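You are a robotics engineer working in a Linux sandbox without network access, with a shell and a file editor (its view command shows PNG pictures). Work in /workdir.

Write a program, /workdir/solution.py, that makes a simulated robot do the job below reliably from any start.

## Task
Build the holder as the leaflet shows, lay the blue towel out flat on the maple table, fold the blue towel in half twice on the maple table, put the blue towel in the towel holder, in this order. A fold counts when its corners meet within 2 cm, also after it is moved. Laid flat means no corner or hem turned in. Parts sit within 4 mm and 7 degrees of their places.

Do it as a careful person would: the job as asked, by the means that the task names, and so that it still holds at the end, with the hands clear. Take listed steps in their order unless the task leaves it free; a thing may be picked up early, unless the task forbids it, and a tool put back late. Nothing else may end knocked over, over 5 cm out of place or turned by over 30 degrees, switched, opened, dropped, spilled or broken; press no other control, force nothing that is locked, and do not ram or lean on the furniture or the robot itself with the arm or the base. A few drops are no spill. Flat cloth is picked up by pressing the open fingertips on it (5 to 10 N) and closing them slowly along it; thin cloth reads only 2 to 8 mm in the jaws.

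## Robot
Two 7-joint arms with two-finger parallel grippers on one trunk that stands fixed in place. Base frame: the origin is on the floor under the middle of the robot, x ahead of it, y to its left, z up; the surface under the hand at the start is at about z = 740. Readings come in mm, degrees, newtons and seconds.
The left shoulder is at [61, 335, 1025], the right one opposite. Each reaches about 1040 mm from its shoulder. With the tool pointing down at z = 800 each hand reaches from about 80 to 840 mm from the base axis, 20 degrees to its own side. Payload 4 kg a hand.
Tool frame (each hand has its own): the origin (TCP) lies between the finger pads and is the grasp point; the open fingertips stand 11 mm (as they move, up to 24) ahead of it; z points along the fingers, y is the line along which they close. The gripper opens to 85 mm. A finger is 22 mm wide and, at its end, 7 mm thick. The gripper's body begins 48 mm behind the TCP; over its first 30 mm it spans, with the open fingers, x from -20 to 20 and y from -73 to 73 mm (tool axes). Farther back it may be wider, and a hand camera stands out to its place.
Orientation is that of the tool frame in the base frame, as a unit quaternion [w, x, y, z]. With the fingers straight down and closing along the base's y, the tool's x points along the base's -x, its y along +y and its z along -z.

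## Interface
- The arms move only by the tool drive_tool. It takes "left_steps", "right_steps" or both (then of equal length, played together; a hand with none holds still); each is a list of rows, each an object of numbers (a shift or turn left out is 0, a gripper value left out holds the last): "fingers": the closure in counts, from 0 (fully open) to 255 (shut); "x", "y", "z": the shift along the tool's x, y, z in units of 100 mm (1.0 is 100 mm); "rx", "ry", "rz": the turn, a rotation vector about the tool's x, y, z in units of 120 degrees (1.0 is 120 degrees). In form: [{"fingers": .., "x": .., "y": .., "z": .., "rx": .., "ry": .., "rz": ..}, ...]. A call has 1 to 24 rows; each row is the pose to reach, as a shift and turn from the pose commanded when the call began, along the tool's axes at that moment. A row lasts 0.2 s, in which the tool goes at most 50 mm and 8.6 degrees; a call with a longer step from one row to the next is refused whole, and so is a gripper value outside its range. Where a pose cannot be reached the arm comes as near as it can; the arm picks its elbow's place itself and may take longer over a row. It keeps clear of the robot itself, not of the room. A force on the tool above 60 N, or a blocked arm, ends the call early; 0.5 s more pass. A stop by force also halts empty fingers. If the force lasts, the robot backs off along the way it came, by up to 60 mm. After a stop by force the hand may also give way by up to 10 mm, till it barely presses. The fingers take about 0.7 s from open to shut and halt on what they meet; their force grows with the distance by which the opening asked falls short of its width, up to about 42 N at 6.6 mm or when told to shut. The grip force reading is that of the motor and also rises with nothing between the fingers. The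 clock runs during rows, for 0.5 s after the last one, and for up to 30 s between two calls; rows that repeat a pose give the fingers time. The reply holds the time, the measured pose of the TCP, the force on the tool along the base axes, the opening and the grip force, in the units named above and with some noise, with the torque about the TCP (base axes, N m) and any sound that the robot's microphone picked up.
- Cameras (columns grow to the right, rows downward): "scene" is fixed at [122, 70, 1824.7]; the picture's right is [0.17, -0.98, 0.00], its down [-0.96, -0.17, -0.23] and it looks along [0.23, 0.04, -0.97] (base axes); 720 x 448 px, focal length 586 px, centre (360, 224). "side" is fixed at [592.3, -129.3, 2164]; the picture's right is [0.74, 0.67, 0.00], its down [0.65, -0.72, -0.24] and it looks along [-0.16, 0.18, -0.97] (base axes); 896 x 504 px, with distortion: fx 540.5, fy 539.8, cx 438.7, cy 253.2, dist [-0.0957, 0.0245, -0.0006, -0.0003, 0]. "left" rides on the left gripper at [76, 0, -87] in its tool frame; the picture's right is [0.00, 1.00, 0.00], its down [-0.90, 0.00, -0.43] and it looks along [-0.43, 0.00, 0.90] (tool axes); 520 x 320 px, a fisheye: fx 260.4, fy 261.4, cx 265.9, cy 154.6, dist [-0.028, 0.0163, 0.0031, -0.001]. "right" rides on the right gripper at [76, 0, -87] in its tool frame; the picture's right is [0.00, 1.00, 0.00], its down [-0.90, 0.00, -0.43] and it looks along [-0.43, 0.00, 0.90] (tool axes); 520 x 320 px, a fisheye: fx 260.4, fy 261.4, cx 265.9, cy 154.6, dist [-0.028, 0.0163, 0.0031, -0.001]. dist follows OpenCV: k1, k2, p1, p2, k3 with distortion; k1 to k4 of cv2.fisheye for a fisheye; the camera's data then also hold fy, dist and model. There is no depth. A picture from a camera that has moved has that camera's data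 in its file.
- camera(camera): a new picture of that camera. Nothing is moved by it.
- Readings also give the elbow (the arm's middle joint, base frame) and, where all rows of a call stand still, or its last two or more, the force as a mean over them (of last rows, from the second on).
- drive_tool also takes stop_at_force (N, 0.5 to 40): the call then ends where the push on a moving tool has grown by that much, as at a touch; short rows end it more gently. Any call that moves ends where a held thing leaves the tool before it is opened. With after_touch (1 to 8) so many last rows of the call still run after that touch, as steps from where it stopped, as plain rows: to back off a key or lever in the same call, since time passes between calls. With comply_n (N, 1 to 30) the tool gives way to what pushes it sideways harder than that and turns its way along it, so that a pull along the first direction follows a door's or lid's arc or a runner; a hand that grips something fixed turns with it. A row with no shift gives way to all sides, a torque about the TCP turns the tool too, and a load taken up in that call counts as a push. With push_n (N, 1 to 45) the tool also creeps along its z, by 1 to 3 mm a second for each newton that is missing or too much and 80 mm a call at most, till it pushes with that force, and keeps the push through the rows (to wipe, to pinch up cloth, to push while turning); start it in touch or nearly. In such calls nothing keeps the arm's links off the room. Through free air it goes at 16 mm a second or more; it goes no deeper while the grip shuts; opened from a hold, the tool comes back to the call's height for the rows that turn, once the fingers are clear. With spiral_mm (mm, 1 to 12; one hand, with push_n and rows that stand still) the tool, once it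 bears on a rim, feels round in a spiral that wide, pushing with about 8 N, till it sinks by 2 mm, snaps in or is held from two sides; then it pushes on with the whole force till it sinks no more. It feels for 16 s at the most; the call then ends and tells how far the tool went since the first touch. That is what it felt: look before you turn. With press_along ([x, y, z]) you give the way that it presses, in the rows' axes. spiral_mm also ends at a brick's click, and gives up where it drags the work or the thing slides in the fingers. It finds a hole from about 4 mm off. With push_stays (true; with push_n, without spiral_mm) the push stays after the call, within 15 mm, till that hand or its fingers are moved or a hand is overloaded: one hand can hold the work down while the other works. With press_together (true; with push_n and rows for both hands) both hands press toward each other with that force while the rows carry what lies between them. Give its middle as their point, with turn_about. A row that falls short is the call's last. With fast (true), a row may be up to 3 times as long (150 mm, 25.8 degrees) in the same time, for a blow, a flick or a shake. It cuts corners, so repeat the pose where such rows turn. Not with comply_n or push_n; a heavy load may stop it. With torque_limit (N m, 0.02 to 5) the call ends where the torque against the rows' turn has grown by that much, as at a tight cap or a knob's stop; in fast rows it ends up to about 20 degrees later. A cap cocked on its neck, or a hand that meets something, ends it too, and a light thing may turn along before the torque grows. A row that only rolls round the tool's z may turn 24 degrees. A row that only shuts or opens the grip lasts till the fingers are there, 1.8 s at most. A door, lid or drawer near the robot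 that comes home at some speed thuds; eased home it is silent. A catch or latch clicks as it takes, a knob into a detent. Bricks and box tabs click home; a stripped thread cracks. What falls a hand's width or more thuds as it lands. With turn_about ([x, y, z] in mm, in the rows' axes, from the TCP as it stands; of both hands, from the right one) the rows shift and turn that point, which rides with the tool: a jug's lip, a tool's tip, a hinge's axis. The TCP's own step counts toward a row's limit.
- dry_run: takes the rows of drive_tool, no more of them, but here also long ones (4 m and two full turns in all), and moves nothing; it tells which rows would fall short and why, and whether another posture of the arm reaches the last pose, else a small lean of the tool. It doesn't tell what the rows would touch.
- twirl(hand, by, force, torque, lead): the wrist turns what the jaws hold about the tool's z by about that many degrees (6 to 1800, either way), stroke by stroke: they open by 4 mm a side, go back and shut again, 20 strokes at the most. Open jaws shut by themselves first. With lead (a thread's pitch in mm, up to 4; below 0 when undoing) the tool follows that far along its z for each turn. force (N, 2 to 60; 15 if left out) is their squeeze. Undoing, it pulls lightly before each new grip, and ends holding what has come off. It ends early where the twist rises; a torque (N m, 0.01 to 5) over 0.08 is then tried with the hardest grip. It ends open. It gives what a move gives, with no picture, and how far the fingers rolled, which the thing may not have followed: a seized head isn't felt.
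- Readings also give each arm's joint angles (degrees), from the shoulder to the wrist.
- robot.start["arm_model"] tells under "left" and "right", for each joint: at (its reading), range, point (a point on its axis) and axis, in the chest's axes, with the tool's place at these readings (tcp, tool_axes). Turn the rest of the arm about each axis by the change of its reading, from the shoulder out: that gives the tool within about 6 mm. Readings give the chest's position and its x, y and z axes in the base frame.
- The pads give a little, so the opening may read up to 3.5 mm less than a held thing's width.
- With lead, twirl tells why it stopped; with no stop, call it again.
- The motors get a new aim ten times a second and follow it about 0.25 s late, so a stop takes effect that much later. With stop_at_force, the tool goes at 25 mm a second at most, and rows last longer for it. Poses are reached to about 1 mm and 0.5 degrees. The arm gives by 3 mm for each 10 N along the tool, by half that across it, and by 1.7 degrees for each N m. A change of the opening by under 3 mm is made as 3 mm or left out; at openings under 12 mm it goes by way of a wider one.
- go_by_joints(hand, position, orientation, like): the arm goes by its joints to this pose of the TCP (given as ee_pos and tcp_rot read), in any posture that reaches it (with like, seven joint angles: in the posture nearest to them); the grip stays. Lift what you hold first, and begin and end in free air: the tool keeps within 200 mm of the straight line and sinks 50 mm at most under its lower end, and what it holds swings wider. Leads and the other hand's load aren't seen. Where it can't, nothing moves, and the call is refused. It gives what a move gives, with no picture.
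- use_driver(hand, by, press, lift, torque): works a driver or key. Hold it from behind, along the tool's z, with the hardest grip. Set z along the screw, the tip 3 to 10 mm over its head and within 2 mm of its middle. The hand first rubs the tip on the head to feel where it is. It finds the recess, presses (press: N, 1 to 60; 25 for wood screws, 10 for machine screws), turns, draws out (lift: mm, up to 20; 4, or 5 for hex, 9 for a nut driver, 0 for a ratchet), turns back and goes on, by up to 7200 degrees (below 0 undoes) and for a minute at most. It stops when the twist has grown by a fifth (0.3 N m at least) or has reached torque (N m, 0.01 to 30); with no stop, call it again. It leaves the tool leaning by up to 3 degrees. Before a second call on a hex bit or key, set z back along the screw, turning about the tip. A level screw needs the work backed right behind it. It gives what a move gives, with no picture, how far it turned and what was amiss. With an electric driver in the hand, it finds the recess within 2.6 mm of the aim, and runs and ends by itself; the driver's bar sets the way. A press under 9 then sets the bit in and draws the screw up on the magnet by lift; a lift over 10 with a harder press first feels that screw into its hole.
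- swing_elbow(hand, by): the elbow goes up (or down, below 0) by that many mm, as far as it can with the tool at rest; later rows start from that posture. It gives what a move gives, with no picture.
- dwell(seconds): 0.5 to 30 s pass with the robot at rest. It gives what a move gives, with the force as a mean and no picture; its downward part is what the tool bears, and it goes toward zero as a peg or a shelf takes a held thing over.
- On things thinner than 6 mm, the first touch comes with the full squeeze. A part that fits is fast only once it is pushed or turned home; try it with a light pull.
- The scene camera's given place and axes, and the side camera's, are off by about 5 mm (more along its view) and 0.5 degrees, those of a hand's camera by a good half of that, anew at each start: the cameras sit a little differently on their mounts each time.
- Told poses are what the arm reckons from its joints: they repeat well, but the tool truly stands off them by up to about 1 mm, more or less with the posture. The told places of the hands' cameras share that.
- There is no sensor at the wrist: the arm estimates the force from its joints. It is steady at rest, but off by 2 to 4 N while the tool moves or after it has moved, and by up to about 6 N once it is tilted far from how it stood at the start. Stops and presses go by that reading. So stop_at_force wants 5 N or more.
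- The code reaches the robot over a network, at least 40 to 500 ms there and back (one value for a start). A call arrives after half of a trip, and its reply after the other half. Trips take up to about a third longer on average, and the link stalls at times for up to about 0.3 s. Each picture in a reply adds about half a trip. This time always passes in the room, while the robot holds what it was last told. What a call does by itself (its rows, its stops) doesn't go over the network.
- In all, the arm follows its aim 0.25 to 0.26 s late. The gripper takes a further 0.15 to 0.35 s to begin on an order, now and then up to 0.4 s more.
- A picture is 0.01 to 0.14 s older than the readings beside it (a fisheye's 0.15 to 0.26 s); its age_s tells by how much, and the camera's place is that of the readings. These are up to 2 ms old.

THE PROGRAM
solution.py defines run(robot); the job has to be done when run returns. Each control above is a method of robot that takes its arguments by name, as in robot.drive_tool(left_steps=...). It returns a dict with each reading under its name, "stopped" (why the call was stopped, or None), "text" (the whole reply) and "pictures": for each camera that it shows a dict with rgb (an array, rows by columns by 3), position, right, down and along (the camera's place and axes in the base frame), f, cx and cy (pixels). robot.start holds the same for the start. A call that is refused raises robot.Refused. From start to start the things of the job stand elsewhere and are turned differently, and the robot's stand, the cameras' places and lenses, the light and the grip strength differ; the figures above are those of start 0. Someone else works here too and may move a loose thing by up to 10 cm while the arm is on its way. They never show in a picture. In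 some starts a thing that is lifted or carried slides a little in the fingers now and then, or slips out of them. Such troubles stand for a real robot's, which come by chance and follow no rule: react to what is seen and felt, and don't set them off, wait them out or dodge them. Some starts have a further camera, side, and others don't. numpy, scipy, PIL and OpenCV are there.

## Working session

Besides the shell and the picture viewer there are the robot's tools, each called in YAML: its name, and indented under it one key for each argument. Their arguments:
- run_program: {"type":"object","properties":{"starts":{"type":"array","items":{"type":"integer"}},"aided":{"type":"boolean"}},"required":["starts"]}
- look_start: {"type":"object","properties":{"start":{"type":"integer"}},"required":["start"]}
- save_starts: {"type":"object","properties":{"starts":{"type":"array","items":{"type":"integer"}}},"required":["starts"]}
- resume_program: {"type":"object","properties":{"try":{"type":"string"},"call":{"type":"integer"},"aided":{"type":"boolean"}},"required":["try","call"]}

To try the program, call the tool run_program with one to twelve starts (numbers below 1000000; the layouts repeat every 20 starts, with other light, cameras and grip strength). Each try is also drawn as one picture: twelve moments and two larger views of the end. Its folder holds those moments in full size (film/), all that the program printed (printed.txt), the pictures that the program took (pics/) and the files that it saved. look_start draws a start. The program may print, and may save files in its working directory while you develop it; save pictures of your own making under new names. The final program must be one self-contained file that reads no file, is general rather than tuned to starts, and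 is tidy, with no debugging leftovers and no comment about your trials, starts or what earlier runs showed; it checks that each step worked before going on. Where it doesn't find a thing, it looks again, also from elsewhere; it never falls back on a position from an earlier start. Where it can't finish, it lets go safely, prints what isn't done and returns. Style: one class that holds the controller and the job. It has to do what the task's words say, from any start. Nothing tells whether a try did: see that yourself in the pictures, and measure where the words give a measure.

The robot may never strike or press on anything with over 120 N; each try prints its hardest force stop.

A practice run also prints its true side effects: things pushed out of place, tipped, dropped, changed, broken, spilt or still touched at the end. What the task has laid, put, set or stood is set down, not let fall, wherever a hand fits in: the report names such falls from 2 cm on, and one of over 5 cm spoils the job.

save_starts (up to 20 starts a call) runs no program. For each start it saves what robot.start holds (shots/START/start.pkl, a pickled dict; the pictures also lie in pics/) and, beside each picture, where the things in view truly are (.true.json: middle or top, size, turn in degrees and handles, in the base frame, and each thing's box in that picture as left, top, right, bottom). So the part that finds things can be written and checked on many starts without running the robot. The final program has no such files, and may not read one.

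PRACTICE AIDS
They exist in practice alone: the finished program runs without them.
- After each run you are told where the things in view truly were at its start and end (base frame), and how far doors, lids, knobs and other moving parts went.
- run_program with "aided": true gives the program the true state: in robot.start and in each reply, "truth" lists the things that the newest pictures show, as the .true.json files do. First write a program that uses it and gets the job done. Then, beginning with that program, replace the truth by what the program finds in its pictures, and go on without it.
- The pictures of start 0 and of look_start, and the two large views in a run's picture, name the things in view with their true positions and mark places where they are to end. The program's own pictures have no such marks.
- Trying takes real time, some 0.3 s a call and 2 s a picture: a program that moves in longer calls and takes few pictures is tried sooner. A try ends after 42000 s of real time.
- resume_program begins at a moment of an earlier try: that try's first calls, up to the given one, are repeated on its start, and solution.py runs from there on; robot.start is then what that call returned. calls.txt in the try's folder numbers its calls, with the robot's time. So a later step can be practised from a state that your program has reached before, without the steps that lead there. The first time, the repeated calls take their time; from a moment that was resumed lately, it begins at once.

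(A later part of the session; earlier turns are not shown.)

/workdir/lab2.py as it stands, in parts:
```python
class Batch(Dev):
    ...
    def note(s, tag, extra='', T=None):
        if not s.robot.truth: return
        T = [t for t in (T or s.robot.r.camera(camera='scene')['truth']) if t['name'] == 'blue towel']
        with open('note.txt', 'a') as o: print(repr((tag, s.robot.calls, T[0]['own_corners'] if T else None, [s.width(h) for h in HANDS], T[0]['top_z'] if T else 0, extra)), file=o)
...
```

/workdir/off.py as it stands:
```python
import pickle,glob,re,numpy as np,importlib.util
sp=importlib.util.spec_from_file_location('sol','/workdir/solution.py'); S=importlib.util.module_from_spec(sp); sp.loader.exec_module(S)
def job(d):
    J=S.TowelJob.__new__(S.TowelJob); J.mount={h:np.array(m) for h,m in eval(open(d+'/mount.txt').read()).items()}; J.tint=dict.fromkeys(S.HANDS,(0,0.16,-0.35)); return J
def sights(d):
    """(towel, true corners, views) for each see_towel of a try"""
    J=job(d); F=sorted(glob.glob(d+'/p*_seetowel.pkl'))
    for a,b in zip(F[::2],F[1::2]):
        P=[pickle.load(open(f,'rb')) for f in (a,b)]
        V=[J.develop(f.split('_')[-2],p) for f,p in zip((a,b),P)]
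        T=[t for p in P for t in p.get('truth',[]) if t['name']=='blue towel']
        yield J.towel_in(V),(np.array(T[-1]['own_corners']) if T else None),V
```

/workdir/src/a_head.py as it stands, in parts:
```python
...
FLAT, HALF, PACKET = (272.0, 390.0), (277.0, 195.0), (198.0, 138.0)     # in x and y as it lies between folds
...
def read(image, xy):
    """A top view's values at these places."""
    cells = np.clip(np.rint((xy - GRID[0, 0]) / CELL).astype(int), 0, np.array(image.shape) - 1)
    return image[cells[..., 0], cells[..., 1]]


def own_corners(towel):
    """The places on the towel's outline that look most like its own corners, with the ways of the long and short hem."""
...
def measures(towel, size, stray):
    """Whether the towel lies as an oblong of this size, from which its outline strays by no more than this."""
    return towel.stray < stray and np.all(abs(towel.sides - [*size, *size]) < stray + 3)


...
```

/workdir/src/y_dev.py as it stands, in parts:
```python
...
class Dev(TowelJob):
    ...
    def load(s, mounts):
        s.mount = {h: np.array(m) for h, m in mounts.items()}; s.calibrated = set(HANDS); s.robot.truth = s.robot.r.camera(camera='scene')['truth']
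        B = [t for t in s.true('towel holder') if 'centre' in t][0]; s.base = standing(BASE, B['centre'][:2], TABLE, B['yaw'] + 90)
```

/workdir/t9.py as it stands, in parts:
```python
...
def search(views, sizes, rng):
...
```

```bash
cd /workdir; cat p3.py; echo ----; python p3.py 088 089 2>&1 | tail -50; echo; cat tn.py; cat th.py; cat sh.py
```

```text
import sys,glob,numpy as np
for run in sys.argv[1:]:
    for d in sorted(glob.glob(f'runs/{int(run):03d}_start*')):
        try: N=[eval(l) for l in open(d+'/note.txt')]
        except FileNotFoundError: continue
        for i,n in enumerate(N):
            if n[0]!='at2': continue
            c=np.array(n[2]); o=[d[-3:]]
            for m in N[i+1:]:
                if m[0].startswith('at'): break
                if m[0] in('2tent','2closed'):
                    e=np.array(m[2])-c; o.append(f'{m[0]} w{m[3]} dx{e[:,0].astype(int).tolist()} dy{e[:,1].astype(int).tolist()} top{m[4]-740:.0f}')
            print(*o)
----
392 2closed w[6.3, 4.5] dx[-17, 19, 18, -17] dy[2, -1, -1, 0] top23
393 2closed w[5.5, 4.0] dx[-18, 18, 18, -18] dy[4, 0, 1, 3] top24
394 2closed w[5.2, 3.5] dx[-20, 18, 17, -18] dy[4, 0, -1, 2] top22
395 2closed w[2.5, 3.6] dx[-3, 16, 18, -21] dy[-4, 2, 1, -1] top24
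396 2closed w[6.0, 3.6] dx[-19, 17, 17, -19] dy[5, -1, -2, 2] top24
397 2closed w[5.1, 3.7] dx[-19, 21, 20, -20] dy[2, 2, 1, 2] top24
398 2closed w[2.9, 3.6] dx[-16, 16, 18, -25] dy[4, -1, -1, 4] top25
399 2closed w[3.9, 3.6] dx[-22, 17, 18, -35] dy[4, 0, 0, 2] top24
400 2closed w[4.7, 4.0] dx[-19, 17, 17, -20] dy[4, 0, 0, 3] top23
401 2closed w[6.1, 3.4] dx[-20, 18, 18, -17] dy[5, 0, -1, 1] top23
402 2closed w[5.0, 4.0] dx[-20, 17, 18, -21] dy[4, 0, 0, 3] top25
412 2closed w[4.5, 3.6] dx[-17, 23, 24, -17] dy[4, 2, 1, 2] top24
413 2closed w[2.4, 5.7] dx[-18, 9, 16, -20] dy[5, -6, -2, 3] top24
413 2closed w[2.7, 3.5] dx[-17, 19, 18, -19] dy[2, 1, -1, 1] top26
414 2closed w[4.4, 3.2] dx[-16, 22, 22, -18] dy[-5, 0, 0, -7] top22
415 2closed w[2.9, 2.9] dx[-18, -1, 24, -22] dy[2, -20, -4, -1] top28
416 2closed w[2.4, 2.4] dx[-18, 18, 20, -19] dy[4, -1, -2, 2] top21
417 2closed w[4.5, 3.6] dx[-17, 18, 19, -19] dy[2, 0, 1, 1] top25
418 2closed w[6.8, 4.0] dx[-19, 20, 21, -20] dy[-3, 3, 3, -5] top19
420 2closed w[2.8, 3.9] dx[-2, 20, 24, -12] dy[-6, 1, 2, -2] top25
421 2closed w[4.3, 3.6] dx[-19, 16, 16, -20] dy[3, 0, -2, 2] top25
422 2closed w[5.6, 4.0] dx[-16, 21, 22, -16] dy[-2, 2, 2, -3] top22
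423 2closed w[3.5, 3.5] dx[-15, 18, 22, -16] dy[3, -1, 1, 2] top26

from off import *
import cv2
R=pickle.load(open('/tmp/ds_078.pkl','rb'))
def messy(r):
    t=r['t']; C=r['C']; D=lambda i,j:np.linalg.norm(C[i]-C[j])
    return r['open']<0.72 and not (abs(D(0,3)-96)<4 and abs(D(1,2)-171)<4) and not S.measures(t,S.HALF,17) and not S.measures(t,S.PACKET,17) and not S.measures(t,S.PACKET[::-1],17)
M=[r for r in R if messy(r)]
if __name__=='__main__':
    print(len(M)); ims=[]
    for r in M[:72]:
        im=np.ascontiguousarray(r['im'][...,::-1]); c=r['t'].middle; px=lambda x,y:(int((c[1]+240-y)/2),int((600-x)/2))
        for x,y,z in r['C']: cv2.circle(im,px(x,y),3,(0,0,255),-1)
        cv2.putText(im,r['name'],(2,12),0,0.45,(0,0,0),1); ims.append(im)
    ims+=[0*ims[0]]*(-len(ims)%8)
    cv2.imwrite('v/h.png',np.vstack([np.hstack(ims[i:i+8]) for i in range(0,len(ims),8)]))
from off import *
import cv2,sys
ims=[]
for d in sys.argv[1:]:
    J=job(d); F=sorted(glob.glob(d+'/p*_seetowel.pkl'))
    for f in F[:4]: J.develop(f.split('_')[-2],pickle.load(open(f,'rb')))
    F=sorted(glob.glob(d+'/p*liesinholder.pkl'))
    for a,b in zip(F[::2],F[1::2]):
        V=[J.develop('right',pickle.load(open(f,'rb'))) for f in (a,b)]
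        t=J.towel_in(V,765); i,j=np.rint((t.middle-S.GRID[0,0])/2).astype(int); sl=np.s_[max(i-75,0):max(i-75,0)+150,j-60:j+60]
        print(d,round(t.stray,1),t.sides.round())
        M=[np.clip(S.overhead(v,v.blueness,765)*170,0,255)*(S.overhead(v,v.coloured,765)>0.99) for v in V]+[t.cloth*255]
        ims.append(np.vstack([cv2.resize(m[sl].astype(np.uint8),None,fx=2,fy=2,interpolation=0) for m in M]))
cv2.imwrite('v/h.png',np.hstack(ims))
"""sheet of top views with the chosen hem ends: python sh.py run start:first:last ..."""
from off import *
import cv2,sys
ims=[]
for a in sys.argv[2:]:
    s,k0,k1=a.split(':'); d=f'runs/{int(sys.argv[1]):03d}_start{s}'
    F=sorted(glob.glob(d+'/p*_seetowel.pkl')); J=job(d); say=open(d+'/say.txt').read()
    for k in range(int(k0),min(int(k1)+1,len(F)//2)):
        P=[pickle.load(open(f,'rb')) for f in F[2*k:2*k+2]]; V=[J.develop(h,p) for h,p in zip(('left','right'),P)]
        T=[t for p in P for t in p['truth'] if t['name']=='blue towel'][-1]; c=np.array(T['centre'][:2])
        G=np.stack(np.meshgrid(np.arange(590,200,-1.0),c[1]+np.arange(230,-230,-1.0),indexing='ij'),-1); Q=np.dstack([G,np.full(G.shape[:2],743.)])
        im=S.sample(V[1],P[1]['rgb'],Q); im[:,:230]=S.sample(V[0],P[0]['rgb'],Q)[:,:230]; im=np.ascontiguousarray(im[...,::-1]); px=lambda x,y:(int(c[1]+230-y),int(590-x))
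        n=int(F[2*k+1].split('/p')[-1][:3]); blk=say.split(f'SEE p{n} ')[1].split('SEE')[0]
        m=re.search(r'BEGIN (.)',blk); w=re.findall(r' w([\d.]+)',blk)
        cv2.putText(im,f'{s}.{k} {m and m[1]} {"/".join(w[:2])} {"SLIP" if "SLIP" in blk else ""}',(5,20),0,0.7,(0,0,255),2)
        for i,(x,y,z) in enumerate(T['own_corners']): cv2.circle(im,px(x,y),4,(0,0,255) if z>742.5 else (255,0,255),-1); cv2.putText(im,str(i),px(x+3,y-4),0,0.5,(0,0,0),1)
        for x,y,sc,al in re.findall(r'\[ *(-?\d+)\. +(-?\d+)\.\] ([\d.]+) a(-?\d+)',blk):
            x,y=float(x),float(y); e=np.array([x,y])+50*S.heading(float(al)); cv2.arrowedLine(im,px(x,y),px(*e),(0,255,0),2); cv2.putText(im,sc,px(*e),0,0.5,(0,255,0),2)
        ims.append(im)
ims+=[0*ims[0]]*(-len(ims)%4)
cv2.imwrite('v/h.png',np.vstack([np.hstack(ims[i:i+4]) for i in range(0,len(ims),4)]))
```

```bash
cd /workdir; cat nd.py; python nd.py 089 2>&1 | cut -c1-220 | head -150
```

```text
import sys,glob,numpy as np
run=int(sys.argv[1]); only=sys.argv[2:]
f=lambda v:','.join(str(int(round(x))) for x in v)
for d in sorted(glob.glob(f'runs/{run:03d}_start*')):
    if only and d[-3:] not in only: continue
    try: N=[eval(l) for l in open(d+'/note.txt')]
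    except FileNotFoundError: print(d[-3:],'no notes'); continue
    o=[d[-3:]+' '+open(d+'/V.txt').read().replace("'",'').replace(' ','')]
    for tag,calls,c,w,top,ex in N:
        if tag in('closed','hung','low') or tag[1:] in ('low','over'): continue
        if c is None: o.append(tag+'?'); continue
        c=np.array(c); M=max(np.linalg.norm(a-b) for a in c for b in c); d0=c-c[0]
        if tag in('pic','pre'): continue
        if tag=='var': o.append(str(ex).replace(' ','')); continue
        ex=f' {ex[0]}|{f(ex[1])}' if ex else ''
        if tag=='at1': o.append(f'\n  at1#{calls} D{np.linalg.norm(c[0]-c[2])-np.linalg.norm(c[1]-c[3]):.0f}{ex.split("|")[0]}')
        elif tag=='at2': o.append(f'at2 {f((c[3]-c[0])[:2])}/{f((c[2]-c[1])[:2])}{ex}')
        elif tag[1:]=='closed': o.append(f'w{w[0]}/{w[1]}')
        elif tag[1:]=='hung': o.append(f'h[{f(d0[1:,2])}]')
        elif M<70: o.append(f'\n   {tag}#{calls} M{M:.0f} c1:{f(d0[1,:2])} c2:{f(d0[2,:2])} c3:{f(d0[3,:2])} t{top-740:.0f}{ex}')
        else: o.append(f'{tag}#{calls}{ex.split("|")[0]}')
    print(*o)
412 ((3,5),30) atO#178 38 atS#209 19 atO#221 19 
  at1#246 D3 6 at2 1,2/1,3 4|279,198,279,195 w4.5/3.6 h[3,7,6] 
   at4#287 M22 c1:4,-4 c2:-2,-22 c3:-4,-3 t18 5|196,139,199,141 w5.7/4.8 h[1,6,6] 
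   4free#307 M17 c1:3,-6 c2:0,-17 c3:1,0 t37 
   at5#314 M17 c1:3,-6 c2:0,-17 c3:1,0 t37 13|201,143,199,142 
   atF#318 M17 c1:3,-6 c2:0,-17 c3:1,0 t37 3|208,119,205,117 atO#336 16 atO#372 36
413 ((0,2),30) atO#190 42 atO#221 12 
  at1#246 D11 5 at2 -1,1/1,3 2|279,195,276,196 w2.4/5.7 atO#285 5 atS#308 13 
  at1#320 D-3 5 at2 -9,8/-6,1 6|280,194,279,197 w2.7/3.5 atO#359 6
414 ((3,8),30) atO#145 37 atO#176 9 
  at1#201 D7 7 at2 2,2/-3,4 3|275,197,279,195 w4.4/3.2 h[5,3,3] 
   atO#242 M19 c1:-15,-6 c2:-15,-12 c3:-2,-4 t21 17|198,143,206,145 atO#276 64 atO#311 24
415 ((5,5),22) atO#143 39 atO#174 13 
  at1#199 D4 9 at2 2,0/2,1 3|277,195,278,196 w2.9/2.9 atO#238 14 atO#261 33 atO#296 21 atO#321 34
416 ((3,5),30) atO#151 39 atO#182 19 atO#207 11 atO#230 7 atO#259 10 
  at1#281 D5 4 at2 0,2/2,0 4|277,195,276,195 w2.4/2.4 atO#320 11
417 ((0,2),30) atO#147 39 atO#178 23 
  at1#203 D7 6 at2 0,1/1,4 2|278,194,276,194 w4.5/3.6 h[5,9,9] 
   at4#245 M15 c1:3,-11 c2:4,-14 c3:-2,-6 t17 3|197,135,197,137 w5.3/4.5 h[3,7,6] 
   4free#265 M16 c1:3,-7 c2:0,-15 c3:4,-1 t37 
   at5#272 M16 c1:3,-7 c2:0,-15 c3:4,-1 t37 3|198,142,198,141
418 ((3,8),30) atO#148 34 atO#179 25 
  at1#204 D2 6 at2 -1,3/-1,1 3|276,196,280,196 w6.8/4.0 h[7,12,6] 
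   at3#245 M30 c1:-19,-9 c2:-24,-17 c3:-3,-6 t17 13|198,144,207,143 w4.8/5.2 h[4,9,7] 
   at3#266 M32 c1:-22,-7 c2:-28,-16 c3:-3,-6 t18 13|200,147,208,144 w4.8/4.8 h[4,9,8] 
   atO#287 M32 c1:-21,-7 c2:-28,-15 c3:-3,-5 t18 13|200,145,208,144 atO#324 12
419 ((5,5),22) atO#167 39 atO#198 42 atO#223 24 atO#245 27 atO#270 20 atS#293 26 atS#305 27 atO#317 25 atS#348 24
420 ((3,5),30) atO#166 35 atO#197 23 atS#222 10 atS#234 9 atO#246 9 
  at1#268 D5 5 at2 0,0/1,-1 4|279,198,276,196 w2.8/3.9 atO#307 4 atO#330 27 atO#355 56
421 ((0,2),30) atO#156 39 atO#187 9 atS#212 10 
  at1#224 D-1 8 at2 -3,3/-3,2 5|279,196,276,198 w4.3/3.6 h[2,4,9] 
   at3#265 M12 c1:3,-7 c2:1,-12 c3:-6,-7 t20 7|198,138,198,139 w5.2/4.3 h[4,6,7] 
   at4#286 M12 c1:1,-5 c2:-1,-12 c3:-4,-7 t21 5|199,140,196,141 w5.2/4.0 h[3,5,7] 
   4free#306 M16 c1:-4,-6 c2:-10,-12 c3:-2,-1 t37 
   at5#313 M16 c1:-4,-6 c2:-10,-12 c3:-2,-1 t37 15|202,145,201,141 
   atF#317 M16 c1:-4,-6 c2:-10,-12 c3:-2,-1 t37 2|213,112,208,111 atO#335 34
422 ((3,8),30) atO#141 41 atO#172 4 
  at1#197 D3 7 at2 0,2/1,0 4|277,198,279,195 w5.6/4.0 h[6,9,4] 
   at3#238 M32 c1:-21,-9 c2:-27,-17 c3:-2,-5 t18 13|205,144,207,143 w5.9/4.9 h[4,6,7] 
   at3#259 M32 c1:-23,-9 c2:-28,-14 c3:0,-6 t18 14|206,146,208,140 w5.6/4.9 h[3,7,8] 
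   atO#280 M32 c1:-24,-6 c2:-29,-13 c3:0,-6 t18 13|207,149,208,140 atO#319 31
423 ((5,5),22) atO#166 41 atO#197 9 
  at1#222 D5 8 at2 0,0/0,2 4|276,198,277,196 w3.5/3.5 atO#261 5 atO#284 27 atO#319 36 atO#354 29
```

```bash
cd /workdir; python - <<'E'
import glob,numpy as np
for d in sorted(glob.glob('runs/08[89]_start*')):
    try: N=[eval(l) for l in open(d+'/note.txt')]
    except FileNotFoundError: continue
    for i,n in enumerate(N):
        if n[0]=='at2':
            nx=[m for m in N[i+1:] if m[0].startswith('at')]
            cl=[m for m in N[i+1:] if m[0]=='2closed']
            if nx and nx[0][0] in('atO','atS') and nx[0][2]:
                c=np.array(nx[0][2]); c0=np.array(n[2])
                print(d[-3:],cl[0][3],'before',(c0[3]-c0[0])[:2].round(),(c0[2]-c0[1])[:2].round(),'after',(c[3]-c[0])[:2].round(),(c[2]-c[1])[:2].round(),'top',nx[0][4]-740,nx[0][5])
E
grep -h "centre" runs/089_start41[3-6]/say.txt runs/089_start42[03]/say.txt | cut -c1-200
```

```text
395 [2.5, 3.6] before [3. 0.] [3. 3.] after [ 43. 101.] [60. 84.] top 28.0 (64, [153.0, 199.0, 199.0, 200.0])
398 [2.9, 3.6] before [2. 0.] [2. 0.] after [32. 91.] [62. 84.] top 29.0 (59, [166.0, 206.0, 209.0, 208.0])
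413 [2.4, 5.7] before [-1.  1.] [1. 3.] after [-3. -1.] [5. 5.] top 10.0 (5, [278.0, 195.0, 273.0, 196.0])
413 [2.7, 3.5] before [-9.  8.] [-6.  1.] after [-10.   7.] [-7.  0.] top 14.0 (6, [279.0, 198.0, 269.0, 195.0])
414 [4.4, 3.2] before [2. 2.] [-3.  4.] after [-2. -4.] [ 0. -6.] top 21.0 (17, [198.0, 143.0, 206.0, 145.0])
415 [2.9, 2.9] before [2. 0.] [2. 1.] after [ 4. -2.] [37. 19.] top 21.0 (14, [258.0, 193.0, 280.0, 192.0])
416 [2.4, 2.4] before [0. 2.] [2. 0.] after [-16.  11.] [31.  9.] top 30.0 (11, [278.0, 191.0, 271.0, 194.0])
420 [2.8, 3.9] before [0. 0.] [ 1. -1.] after [-8.  3.] [3. 0.] top 10.0 (4, [274.0, 196.0, 278.0, 195.0])
423 [3.5, 3.5] before [0. 0.] [0. 2.] after [ 0. -1.] [4. 3.] top 9.0 (5, [276.0, 196.0, 277.0, 196.0])
centre [413.6 126.1] [410.8 321.9] outline [409.7 126. ] [408.7 321.9] ply 2.7 #266 t536(1935) 
centre [414.4 125. ] [410.4 320.7] outline [412.4 125. ] [411.2 320.8] ply 2.7 #340 t705(2685) 
centre [417.8  25.4] [415.3 221. ] outline [409.4  25.4] [411.8 221. ] ply 2.4 #221 t488(1816) 
centre [416.5 -26.2] [418.4 169.6] outline [409.2 -26.2] [411.8 169.6] ply 2.3 #219 t460(1756) 
centre [416.6  45.5] [413.3 240.4] outline [410.4  45.5] [409.  240.4] ply 2.9 #301 t683(2695) 
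centre [415.3  41.5] [412.  238.3] outline [409.4  41.5] [407.7 238.2] ply 2.8 #288 t589(2119) 
centre [414.3  34.7] [415.4 232. ] outline [408.1  34.7] [409. 232.] ply 2.9 #242 t468(1746) 
```

```bash
cd /workdir; cat off.py; cat ds.py; ls runs/089_start413 | head -80; ls /tmp/ds_078.pkl; nproc
```

```text
import pickle,glob,re,numpy as np,importlib.util
sp=importlib.util.spec_from_file_location('sol','/workdir/solution.py'); S=importlib.util.module_from_spec(sp); sp.loader.exec_module(S)
def job(d):
    J=S.TowelJob.__new__(S.TowelJob); J.mount={h:np.array(m) for h,m in eval(open(d+'/mount.txt').read()).items()}; J.tint=dict.fromkeys(S.HANDS,(0,0.16,-0.35)); return J
def sights(d):
    """(towel, true corners, views) for each see_towel of a try"""
    J=job(d); F=sorted(glob.glob(d+'/p*_seetowel.pkl'))
    for a,b in zip(F[::2],F[1::2]):
        P=[pickle.load(open(f,'rb')) for f in (a,b)]
        V=[J.develop(f.split('_')[-2],p) for f,p in zip((a,b),P)]
        T=[t for p in P for t in p.get('truth',[]) if t['name']=='blue towel']
        yield J.towel_in(V),(np.array(T[-1]['own_corners']) if T else None),V
from off import *
import sys
from multiprocessing import Pool
def one(d):
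    out=[]
    try:
        J=job(d); F=sorted(glob.glob(d+'/p*_seetowel.pkl'))
        for k,(a,b) in enumerate(zip(F[::2],F[1::2])):
            P=[pickle.load(open(f,'rb')) for f in (a,b)]
            T=[t for p in P for t in p.get('truth',[]) if t['name']=='blue towel']
            if not T: continue
            V=[J.develop(f.split('_')[-2],p) for f,p in zip((a,b),P)]; t=J.towel_in(V)
            if t is None: continue
            c=t.middle; G=np.stack(np.meshgrid(np.arange(600,190,-2.0),c[1]+np.arange(240,-240,-2.0),indexing='ij'),-1); Q=np.dstack([G,np.full(G.shape[:2],743.)])
            im=S.sample(V[1],P[1]['rgb'],Q); im[:,:120]=S.sample(V[0],P[0]['rgb'],Q)[:,:120]
            t.blue=t.blue.astype(np.float16); t.white=t.white.astype(np.float16)
            out.append(dict(name=f'{d[5:8]}_{d[-3:]}.{k}',t=t,C=np.array(T[-1]['own_corners']),open=T[-1]['lies_open'],im=im))
    except Exception as e: print(d,repr(e))
    return out
if __name__=='__main__':
    D=[d for r in sys.argv[1:] for d in sorted(glob.glob(f'runs/{r}_start*'))]
    with Pool(2) as p: R=sum(p.map(one,D),[])
    pickle.dump(R,open('/tmp/ds_'+sys.argv[1]+'.pkl','wb')); print(len(R))
V.txt
calls.txt
film
film.png
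log.txt
mount.txt
note.txt
p001_right_findbase.pkl
p002_right_findbase.pkl
p003_right_calibrate.pkl
p004_right_calibrate.pkl
p005_right_calibrate.pkl
p006_right_calibrate.pkl
p007_left_findbase.pkl
p008_left_calibrate.pkl
p009_left_calibrate.pkl
p010_left_calibrate.pkl
p011_left_calibrate.pkl
p012_left_findslat.pkl
p013_left_inspect.pkl
p014_left_inspect.pkl
p015_left_inspect.pkl
p016_left_approach.pkl
p017_right_findbase.pkl
p018_left_findslat.pkl
p019_left_inspect.pkl
p020_left_inspect.pkl
p021_left_inspect.pkl
p022_left_inspect.pkl
p023_left_inspect.pkl
p024_left_inspect.pkl
p025_left_approach.pkl
p026_left_findslat.pkl
p027_left_inspect.pkl
p028_left_inspect.pkl
p029_left_inspect.pkl
p030_left_findslat.pkl
p031_left_inspect.pkl
p032_left_inspect.pkl
p033_left_inspect.pkl
p034_left_approach.pkl
p035_left_approach.pkl
p036_left_seetowel.pkl
p037_right_seetowel.pkl
p038_left_seetowel.pkl
p039_right_seetowel.pkl
p040_left_seetowel.pkl
p041_right_seetowel.pkl
p042_left_seetowel.pkl
p043_right_seetowel.pkl
p044_left_seetowel.pkl
p045_right_seetowel.pkl
p046_left_seetowel.pkl
p047_right_seetowel.pkl
p048_left_seetowel.pkl
p049_right_seetowel.pkl
p050_left_seetowel.pkl
p051_right_seetowel.pkl
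p052_left_seetowel.pkl
p053_right_seetowel.pkl
pics
printed.txt
say.txt
solution.py
/tmp/ds_078.pkl
2
```

```bash
cd /workdir; for s in 413 420 423 415 412 414; do echo == $s; awk '/BEGIN 2/{f=1} f' runs/089_start$s/say.txt | grep -E "^(SEE|BEGIN|gap|SLIP|[0-9]{3}\.0|centre)" | sed -E 's/F\[[^]]*\]//g; s/gaps \[[^]]*\]//' | cut -c1-210; done
```

```text
== 413
BEGIN 2 #266 t536(1935) 
centre [413.6 126.1] [410.8 321.9] outline [409.7 126. ] [408.7 321.9] ply 2.7 #266 t536(1935) 
SLIPPED #275 t564(2107)  l: [410.1 308.7 738.9]  w64.0 r: [413.5 142.7 736.2]  w64.5
SEE p45 stray 5  sides [278. 195. 273. 196.] mid [412. 224.] | open 0.51 top 750 L 4 7 S 272 264 D 267 269 [[547,326,1],[275,314,3],[280,319,5],[544,325,3]] #285 t580(2157) 
BEGIN O #285 t580(2157) 
270.0 [278. 318.] 0.98 a-0 i-90 [544. 324.] 1.00 a180 i-90 #285 t580(2157) 
gap 178 #294 t602(2284)  l: [ 312.6  258.3 1149.5]  w2.4 r: [ 487.6  258.2 1145.8]  w2.4
SEE p47 stray 13  sides [276. 380. 274. 393.] mid [382. 257.] | open 0.98 top 760 L 359 387 S 268 269 D 442 476 [[498,85,1],[230,78,1],[269,463,1],[537,442,1]] #308 t633(2445) 
BEGIN S #308 t633(2445) 
SEE p49 stray 5  sides [275. 390. 274. 388.] mid [383. 255.] | open 0.99 top 748 L 393 387 S 272 269 D 473 476 [[501,51,1],[230,78,1],[269,463,1],[537,442,1]] #320 t655(2503) 
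BEGIN 1 #320 t655(2503) 
SEE p51 stray 6  sides [280. 194. 279. 197.] mid [411. 223.] | open 0.51 top 755 L 12 6 S 275 272 D 281 266 [[555,315,1],[280,318,2],[274,319,4],[546,323,1]] #340 t705(2685) 
BEGIN 2 #340 t705(2685) 
centre [414.4 125. ] [410.4 320.7] outline [412.4 125. ] [411.2 320.8] ply 2.7 #340 t705(2685) 
SLIPPED #349 t738(2910)  l: [411.7 306.  739. ]  w64.5 r: [414.5 139.7 736.5]  w64.0
SEE p53 stray 6  sides [279. 198. 269. 195.] mid [414. 223.] | open 0.51 top 754 L 12 7 S 262 259 D 269 252 [[549,320,2],[287,319,2],[280,319,4],[539,327,1]] #359 t754(2946) 
BEGIN O #359 t754(2946) 
== 420
BEGIN 2 #288 t589(2119) 
centre [415.3  41.5] [412.  238.3] outline [409.4  41.5] [407.7 238.2] ply 2.8 #288 t589(2119) 
SLIPPED #297 t621(2336)  l: [413.5 226.1 738.5]  w64.4 r: [415.7  58.2 736.2]  w64.9
SEE p47 stray 4  sides [274. 196. 278. 195.] mid [414. 141.] | open 0.5 top 750 L 9 4 S 276 265 D 273 268 [[551,237,7],[275,234,1],[278,234,3],[543,240,7]] #307 t636(2383) 
BEGIN O #307 t636(2383) 
270.0 [278. 234.] 1.00 a-0 i-90 [548. 236.] 0.90 a180 i-90 #307 t636(2383) 
gap 178 #316 t660(2514)  l: [ 311.7  160.4 1146.3]  w2.3 r: [ 487.7  160.8 1146.7]  w3.2
SEE p49 stray 27  sides [212. 167. 261. 191.] mid [399. 265.] | open 0.4 top 778 L 14 280 S 163 257 D 265 173 [[528,324,1],[483,167,4],[264,341,1],[521,336,3]] #330 t693(2668) 
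BEGIN O #330 t693(2668) 
270.0 [266. 340.] 0.88 a12 i-78 [520. 338.] 0.40 a180 i-90 #330 t693(2669) 
gap 178 #341 t726(2850)  l: [ 311.8  161.3 1144.2]  w2.3 r: [ 489.   160.9 1146. ]  w3.7
SEE p51 stray 56  sides [181. 222. 260. 224.] mid [420. 280.] | open 0.4 top 778 L 49 298 S 200 262 D 278 232 [[532,341,26],[491,147,4],[255,329,1],[512,378,1]] #355 t757(2987) 
BEGIN O #355 t757(2987) 
== 423
BEGIN 2 #242 t468(1746) 
centre [414.3  34.7] [415.4 232. ] outline [408.1  34.7] [409. 232.] ply 2.9 #242 t468(1746) 
SLIPPED #251 t494(1908)  l: [415.5 218.5 737.9]  w64.6 r: [414.   52.4 736.1]  w64.3
SEE p38 stray 5  sides [276. 196. 277. 196.] mid [414. 133.] | open 0.51 top 749 L 2 5 S 273 269 D 269 273 [[551,230,1],[278,227,2],[282,230,4],[551,229,3]] #261 t510(1950) 
BEGIN O #261 t510(1950) 
270.0 [280. 230.] 1.00 a-0 i-90 [552. 228.] 1.00 a174 i-96 #261 t510(1950) 
gap 178 #270 t531(2066)  l: [ 311.2  162.2 1144.5]  w2.9 r: [ 488.1  163.2 1146. ]  w3.5
SEE p40 stray 27  sides [255. 184. 257. 154.] mid [403. 266.] | open 0.41 top 780 L 5 270 S 145 263 D 258 146 [[527,349,7],[498,207,1],[269,350,3],[532,349,7]] #284 t562(2245) 
BEGIN O #284 t562(2245) 
270.0 [270. 348.] 0.92 a6 i-84 [532. 350.] 0.97 a180 i-90 #284 t562(2245) 
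gap 178 #305 t614(2510)  l: [ 310.6  161.2 1144.7]  w1.9 r: [ 488.6  162.1 1145.2]  w4.8
SEE p42 stray 36  sides [263. 194. 240. 142.] mid [417. 263.] | open 0.4 top 770 L 5 237 S 134 223 D 218 133 [[534,345,1],[499,216,1],[317,368,11],[538,343,2]] #319 t643(2631) 
BEGIN O #319 t643(2631) 
270.0 [300. 342.] 0.40 a0 i-90 [536. 344.] 1.00 a180 i-90 #319 t643(2631) 
gap 178 #340 t693(2843)  l: [ 310.5  161.  1145.6]  w2.6 r: [ 489.2  162.8 1145.6]  w3.2
SEE p44 stray 29  sides [244. 183. 268. 173.] mid [414. 286.] | open 0.43 top 769 L 18 234 S 133 245 D 259 138 [[558,333,1],[475,229,1],[306,391,12],[547,347,1]] #354 t724(2971) 
BEGIN O #354 t724(2971) 
== 415
BEGIN 2 #219 t460(1756) 
centre [416.5 -26.2] [418.4 169.6] outline [409.2 -26.2] [411.8 169.6] ply 2.3 #219 t460(1756) 
SLIPPED #228 t489(1928)  l: [419.4 155.6 738.1]  w64.7 r: [418.3  -8.6 735.8]  w64.4
SEE p37 stray 14  sides [258. 193. 280. 192.] mid [408.  70.] | open 0.5 top 761 L 5 42 S 275 242 D 238 279 [[540,164,1],[265,154,2],[302,173,2],[544,162,2]] #238 t504(1969) 
BEGIN O #238 t504(1969) 
270.0 [264. 152.] 0.84 a-0 i-90 [544. 162.] 1.00 a180 i-90 #238 t504(1970) 
gap 178 #247 t524(2074)  l: [ 309.2   95.3 1145.1]  w2.9 r: [ 489.    95.8 1146.5]  w2.9
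SEE p39 stray 33  sides [234. 167. 274. 166.] mid [406. 203.] | open 0.39 top 787 L 260 44 S 125 247 D 155 269 [[321,143,1],[278,260,1],[301,297,2],[547,272,1]] #261 t558(2257) 
BEGIN O #261 t558(2257) 
270.0 [298. 290.] 0.40 a-5 i-95 [546. 268.] 1.00 a168 i-102 #261 t558(2257) 
gap 178 #282 t618(2554)  l: [ 311.7   94.  1145.4]  w3.5 r: [ 489.7   94.  1145.9]  w2.0
SEE p41 stray 21  sides [209. 156. 296. 165.] mid [393. 201.] | open 0.37 top 792 L 295 40 S 135 262 D 171 243 [[287,110,1],[293,245,1],[273,280,1],[535,269,2]] #296 t649(2690) 
BEGIN O #296 t649(2690) 
270.0 [270. 270.] 0.40 a0 i-90 [532. 270.] 1.00 a180 i-90 #296 t649(2690) 
gap 178 #307 t687(2899)  l: [ 311.8   94.2 1146. ]  w2.3 r: [ 488.2   93.9 1145.4]  w2.3
SEE p43 stray 34  sides [259. 150. 270. 234.] mid [399. 193.] | open 0.44 top 784 L 320 44 S 192 231 D 226 258 [[324,43,5],[291,232,6],[315,269,1],[546,274,1]] #321 t718(3006) 
BEGIN O #321 t718(3006) 
== 412
BEGIN 2 #266 t527(1862) 
centre [415.9  15.5] [414.5 211.8] outline [408.9  15.5] [411.4 211.8] ply 2.7 #266 t527(1862) 
SEE p41 stray 5  sides [196. 139. 199. 141.] mid [429.  94.] | open 0.26 top 758 L 5 19 S 6 19 D 22 8 [[335,164,2],[339,160,1],[333,142,1],[331,161,3]] #287 t574(2116) 
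BEGIN 4 #287 t574(2116) 
SEE p45 stray 13  sides [201. 143. 199. 142.] mid [ 357. -223.] | open 0.26 top 777 L 2 11 S 7 17 D 17 7 [[252,-166,21],[255,-172,20],[252,-183,20],[253,-166,23]] #314 t624(2419) 
BEGIN 5 #314 t624(2419) 
SEE p47 stray 3  sides [208. 119. 205. 117.] mid [ 354. -264.] | open 0.26 top 777 L 2 11 S 7 17 D 17 7 [[252,-166,21],[255,-172,20],[252,-183,20],[253,-166,23]] #318 t630(2428) 
BEGIN F #318 t630(2428) 
SEE p49 stray 16  sides [101. 157. 135. 173.] mid [375. 108.] | open 0.19 top 797 L 12 72 S 75 137 D 141 75 [[338,166,1],[368,97,1],[355,26,1],[328,160,1]] #336 t677(2698) 
BEGIN O #336 t677(2698) 
270.0 [430. 192.] 1.00 a-90 i180 [376.   2.] 0.40 a74 i164 #336 t677(2698) 
gap 178 #357 t723(2926)  l: [ 311.   151.8 1144.7]  w2.1 r: [ 489.3  150.9 1146.6]  w2.7
SEE p51 stray 36  sides [144. 259. 318. 249.] mid [356. 230.] | open 0.48 top 783 L 100 336 S 157 180 D 262 165 [[279,243,1],[309,90,21],[516,354,11],[379,238,2]] #372 t761(3055) 
BEGIN O #372 t761(3055) 
== 414
BEGIN 2 #221 t488(1816) 
centre [417.8  25.4] [415.3 221. ] outline [409.4  25.4] [411.8 221. ] ply 2.4 #221 t488(1816) 
SEE p38 stray 17  sides [198. 143. 206. 145.] mid [436. 102.] | open 0.28 top 761 L 5 6 S 16 16 D 19 13 [[350,173,4],[335,167,2],[335,161,1],[348,169,5]] #242 t540(2152) 
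BEGIN O #242 t540(2152) 
390.0 [336.  38.] 0.88 a-6 i84 [530.  34.] 0.84 a174 i84 #242 t540(2152) 
gap 130 #263 t593(2513) stopped l: [ 399.3  222.8 1023.6]  w2.0 r: [ 399.5   88.7 1023.6]  w2.8
SEE p40 stray 64  sides [177. 165. 189. 220.] mid [342. 144.] | open 0.3 top 786 L 138 143 S 17 45 D 153 124 [[461,122,2],[462,139,2],[353,231,1],[396,244,1]] #276 t619(2673) 
BEGIN O #276 t619(2673) 
270.0 [314. 242.] 0.40 a-35 i-125 [460. 138.] 0.59 a132 i-138 #276 t619(2673) 
gap 178 #297 t674(2886)  l: [ 311.1  156.4 1146.2]  w2.0 r: [ 487.9  156.5 1146.3]  w9.6
SEE p42 stray 24  sides [143. 385. 121. 368.] mid [311. 142.] | open 0.44 top 780 L 340 325 S 59 99 D 278 394 [[291,-7,1],[257,-55,1],[265,270,1],[344,329,1]] #311 t706(2987) 
BEGIN O #311 t706(2987) 
```

```bash
cd /workdir; python sh.py 89 413:3:6 420:7:9 423:4:7 415:4:7 412:6:8 414:4:6 422:6:7 && echo ok
```

```text
ok
```

View /workdir/v/h.png

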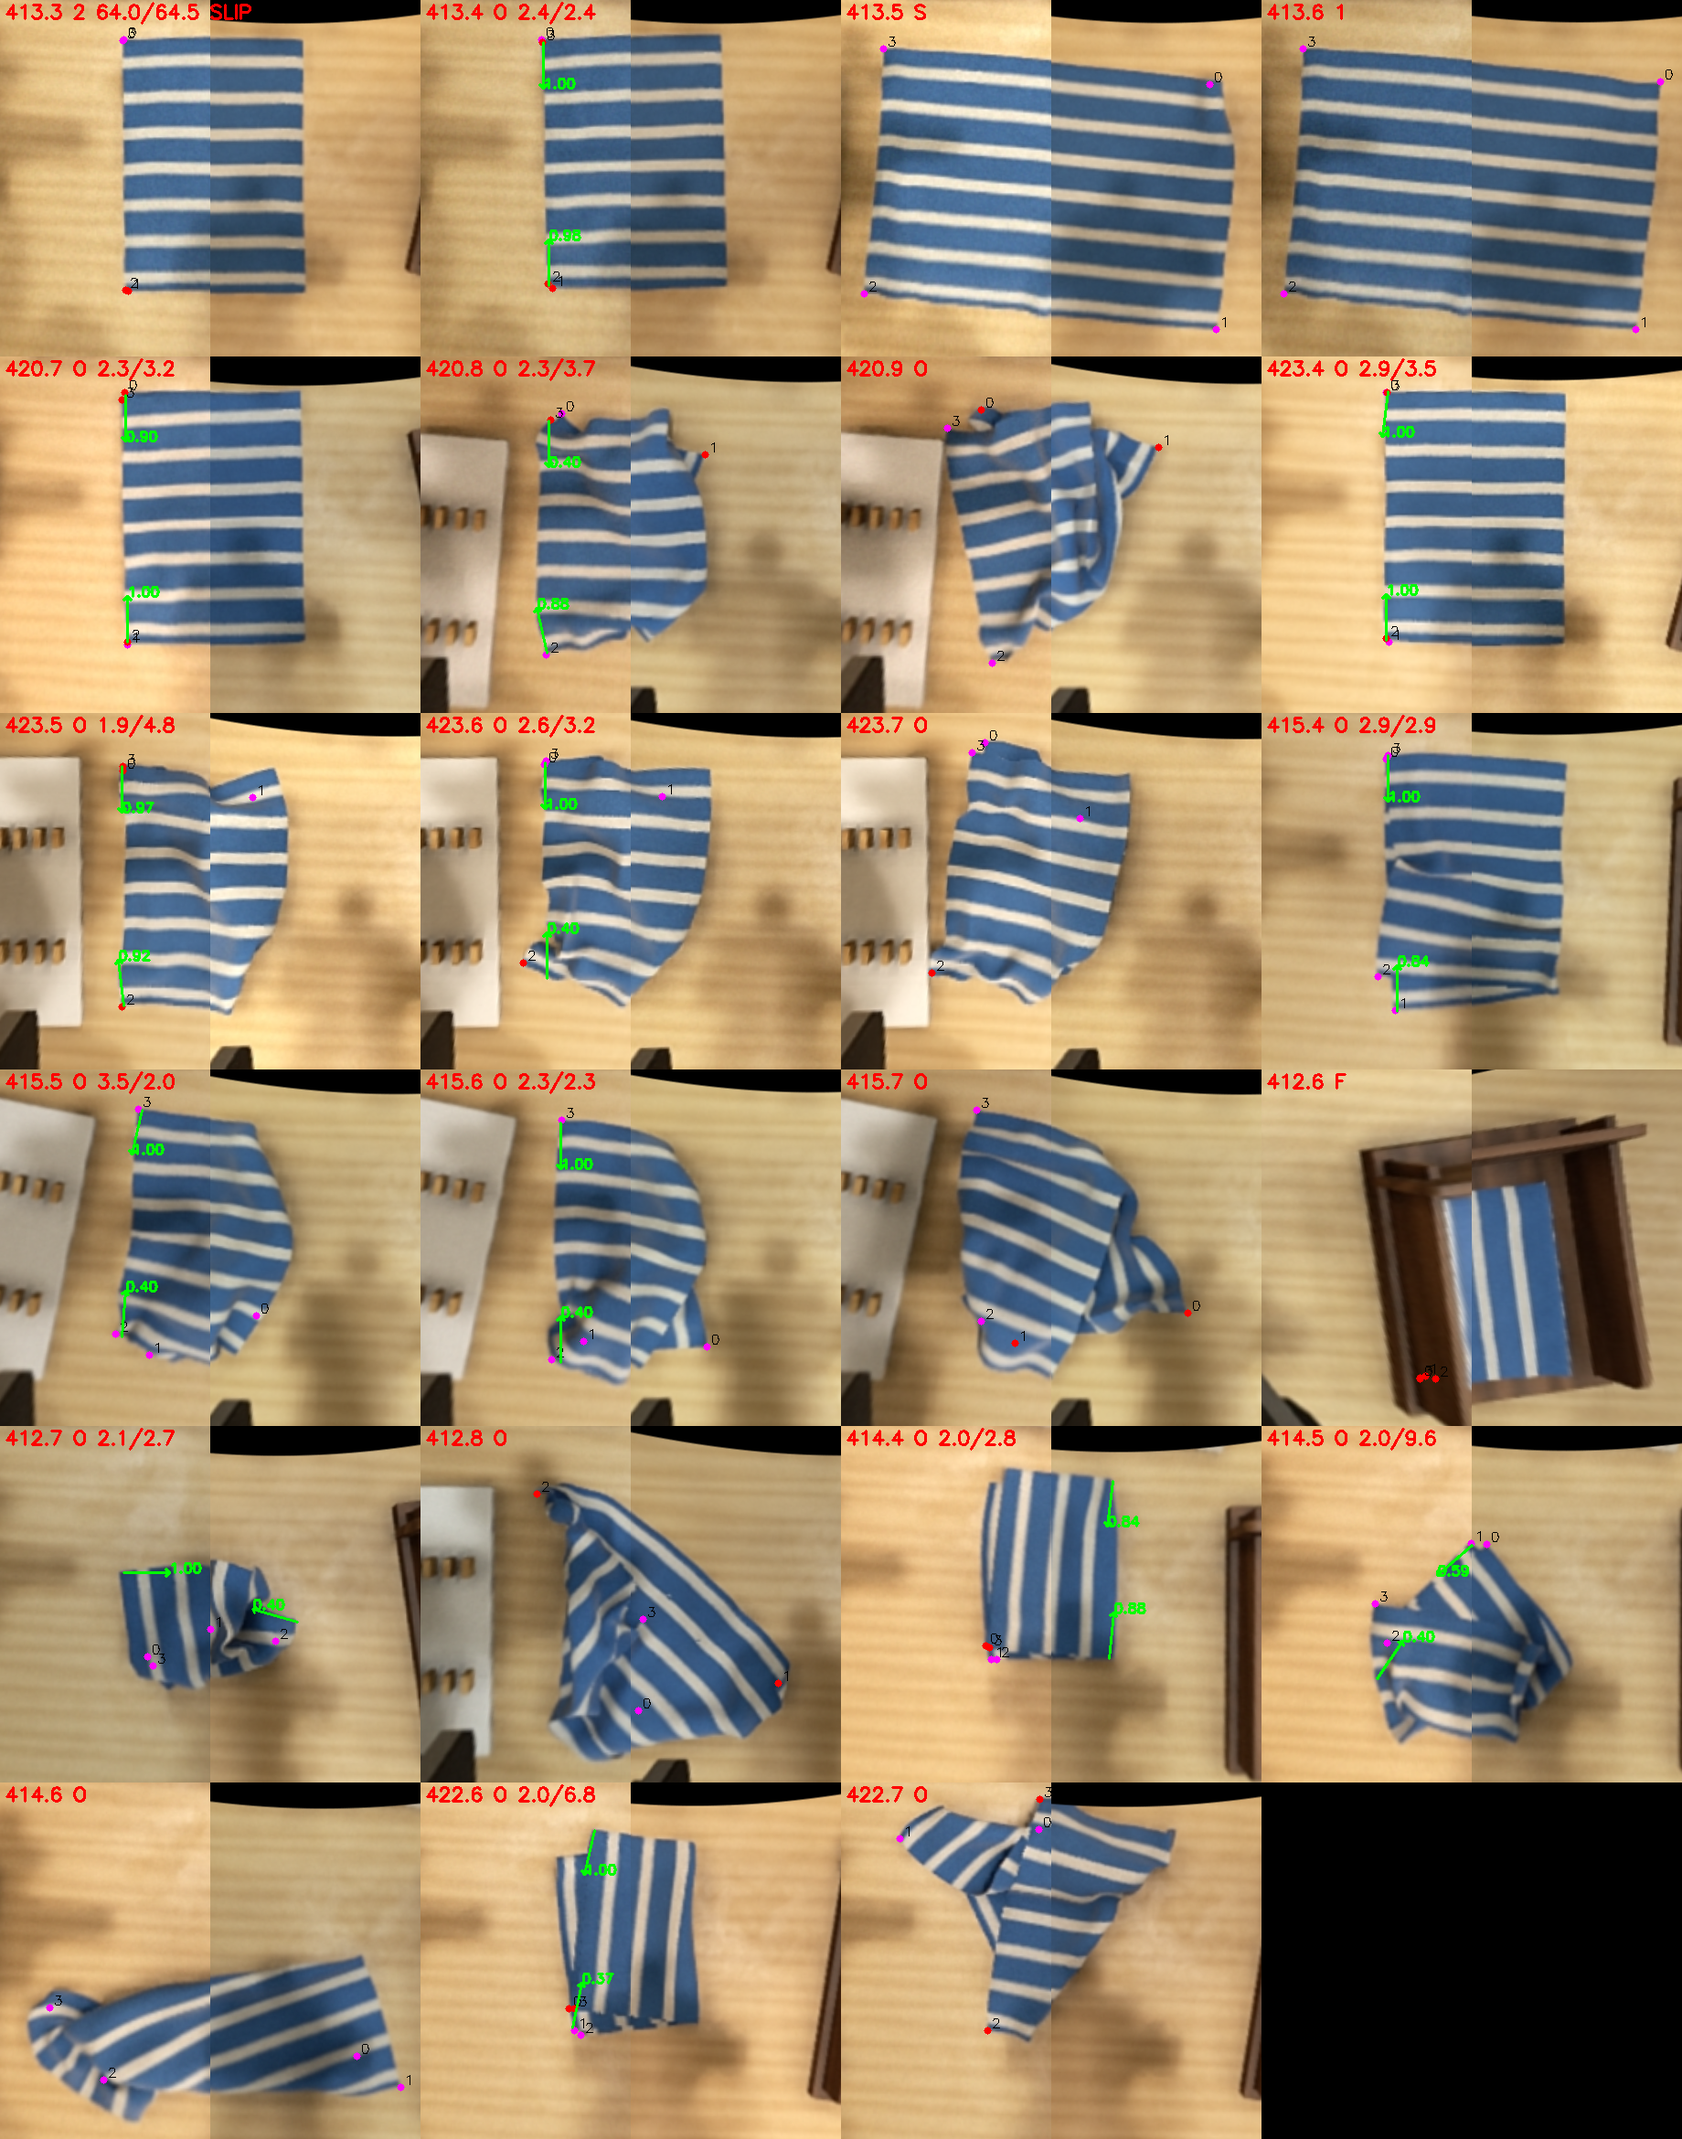

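```bash
cd /workdir; python - <<'E'
import re,glob,numpy as np
for d in sorted(glob.glob('runs/089_start*'))[:12]:
    say=open(d+'/say.txt').read(); log=open(d+'/log.txt').read()
    W={}
    for blk in re.split(r'\n(?=#\d+ )',log):
        m=re.match(r'#(\d+) (\w+)',blk); 
        l=re.search(r'left_grip_width: ([\d.-]+)',blk); r=re.search(r'right_grip_width: ([\d.-]+)',blk)
        if m and l and r: W[int(m[1])]=(float(l[1]),float(r[1]))
    B=[(m[1],int(m[2])) for m in re.finditer(r'BEGIN (.) #(\d+)',say)]
    for (t,a),(_,b) in zip(B,B[1:]+[('',9999)]):
        w=[W[k] for k in range(a,b) if k in W and max(W[k])<12]
        if t in '1' and w: print(d[-3:],t,'L',[x[0] for x in w],'R',[x[1] for x in w])
E
```

```text
412 1 L [2.7, 2.7, 2.7, 2.7, 2.7, 2.7, 2.7] R [2.4, 2.4, 2.4, 2.4, 2.4, 2.4, 2.4]
413 1 L [2.7, 2.7, 2.7, 2.7, 2.7, 2.7, 2.7] R [2.4, 2.4, 2.4, 2.4, 2.4, 2.4, 2.4]
413 1 L [3.2, 3.2, 2.7, 3.2, 2.7, 2.7, 3.2] R [3.2, 2.7, 2.7, 2.7, 2.7, 2.7, 2.7]
414 1 L [2.4, 2.4, 2.4, 2.4, 2.4, 2.4, 2.4] R [2.4, 2.4, 2.4, 2.4, 2.4, 2.4, 2.4]
415 1 L [2.9, 2.3, 2.3, 2.3, 2.3, 2.3, 2.3] R [2.3, 2.3, 2.3, 2.3, 2.3, 2.3, 2.3]
416 1 L [2.9, 2.9, 2.9, 2.9, 2.9, 2.9, 2.9] R [2.9, 2.9, 2.9, 2.9, 2.9, 2.9, 2.9]
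417 1 L [2.8, 2.8, 2.8, 2.8, 2.8, 2.8, 2.8] R [2.8, 2.8, 2.8, 2.8, 2.8, 2.8, 2.8]
418 1 L [2.8, 2.8, 2.8, 2.8, 2.8, 2.8, 2.8] R [3.2, 2.8, 2.8, 2.8, 2.8, 2.8, 2.8]
420 1 L [3.2, 2.8, 2.8, 2.8, 2.8, 2.8, 2.8] R [4.4, 2.3, 2.3, 2.3, 2.3, 2.3, 2.3]
421 1 L [2.3, 2.3, 2.3, 2.3, 2.3, 2.3, 2.3] R [2.3, 2.3, 2.3, 2.3, 2.3, 2.3, 2.3]
422 1 L [2.9, 2.9, 2.9, 2.9, 2.9, 2.9, 2.9] R [2.9, 2.9, 2.9, 2.9, 2.9, 2.9, 2.9]
423 1 L [2.9, 2.9, 2.9, 2.9, 2.9, 2.9, 2.9] R [2.9, 2.6, 2.6, 2.6, 2.6, 2.6, 2.6]
```

```bash
cd /workdir; time python ds.py 088 089; cat > tq.py <<'E'
from off import *
import cv2
R=pickle.load(open('/tmp/ds_078.pkl','rb'))
names={r['name'] for r in R}
R+=[r for r in pickle.load(open('/tmp/ds_088.pkl','rb')) if r['name'] not in names]
def messy(r):
    t=r['t']; C=r['C']; D=lambda i,j:np.linalg.norm(C[i]-C[j])
    return r['open']<0.72 and not (abs(D(0,3)-96)<4 and abs(D(1,2)-171)<4) and not S.measures(t,S.HALF,17) and not S.measures(t,S.PACKET,17) and not S.measures(t,S.PACKET[::-1],17) and t.middle[1]>-150
M=[r for r in R if messy(r)]
for r in M:
    r['t'].blue=r['t'].blue.astype(np.float32); r['t'].white=r['t'].white.astype(np.float32)
    r['oc']=S.own_corners(r['t'])
pickle.dump(M,open('/tmp/M.pkl','wb')); print(len(R),len(M))
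E
time python tq.py
```

```text
166
517 109
real	0m15.927s
user	0m29.525s
sys	0m1.465s

real	0m15.674s
user	0m14.547s
sys	0m1.316s
```

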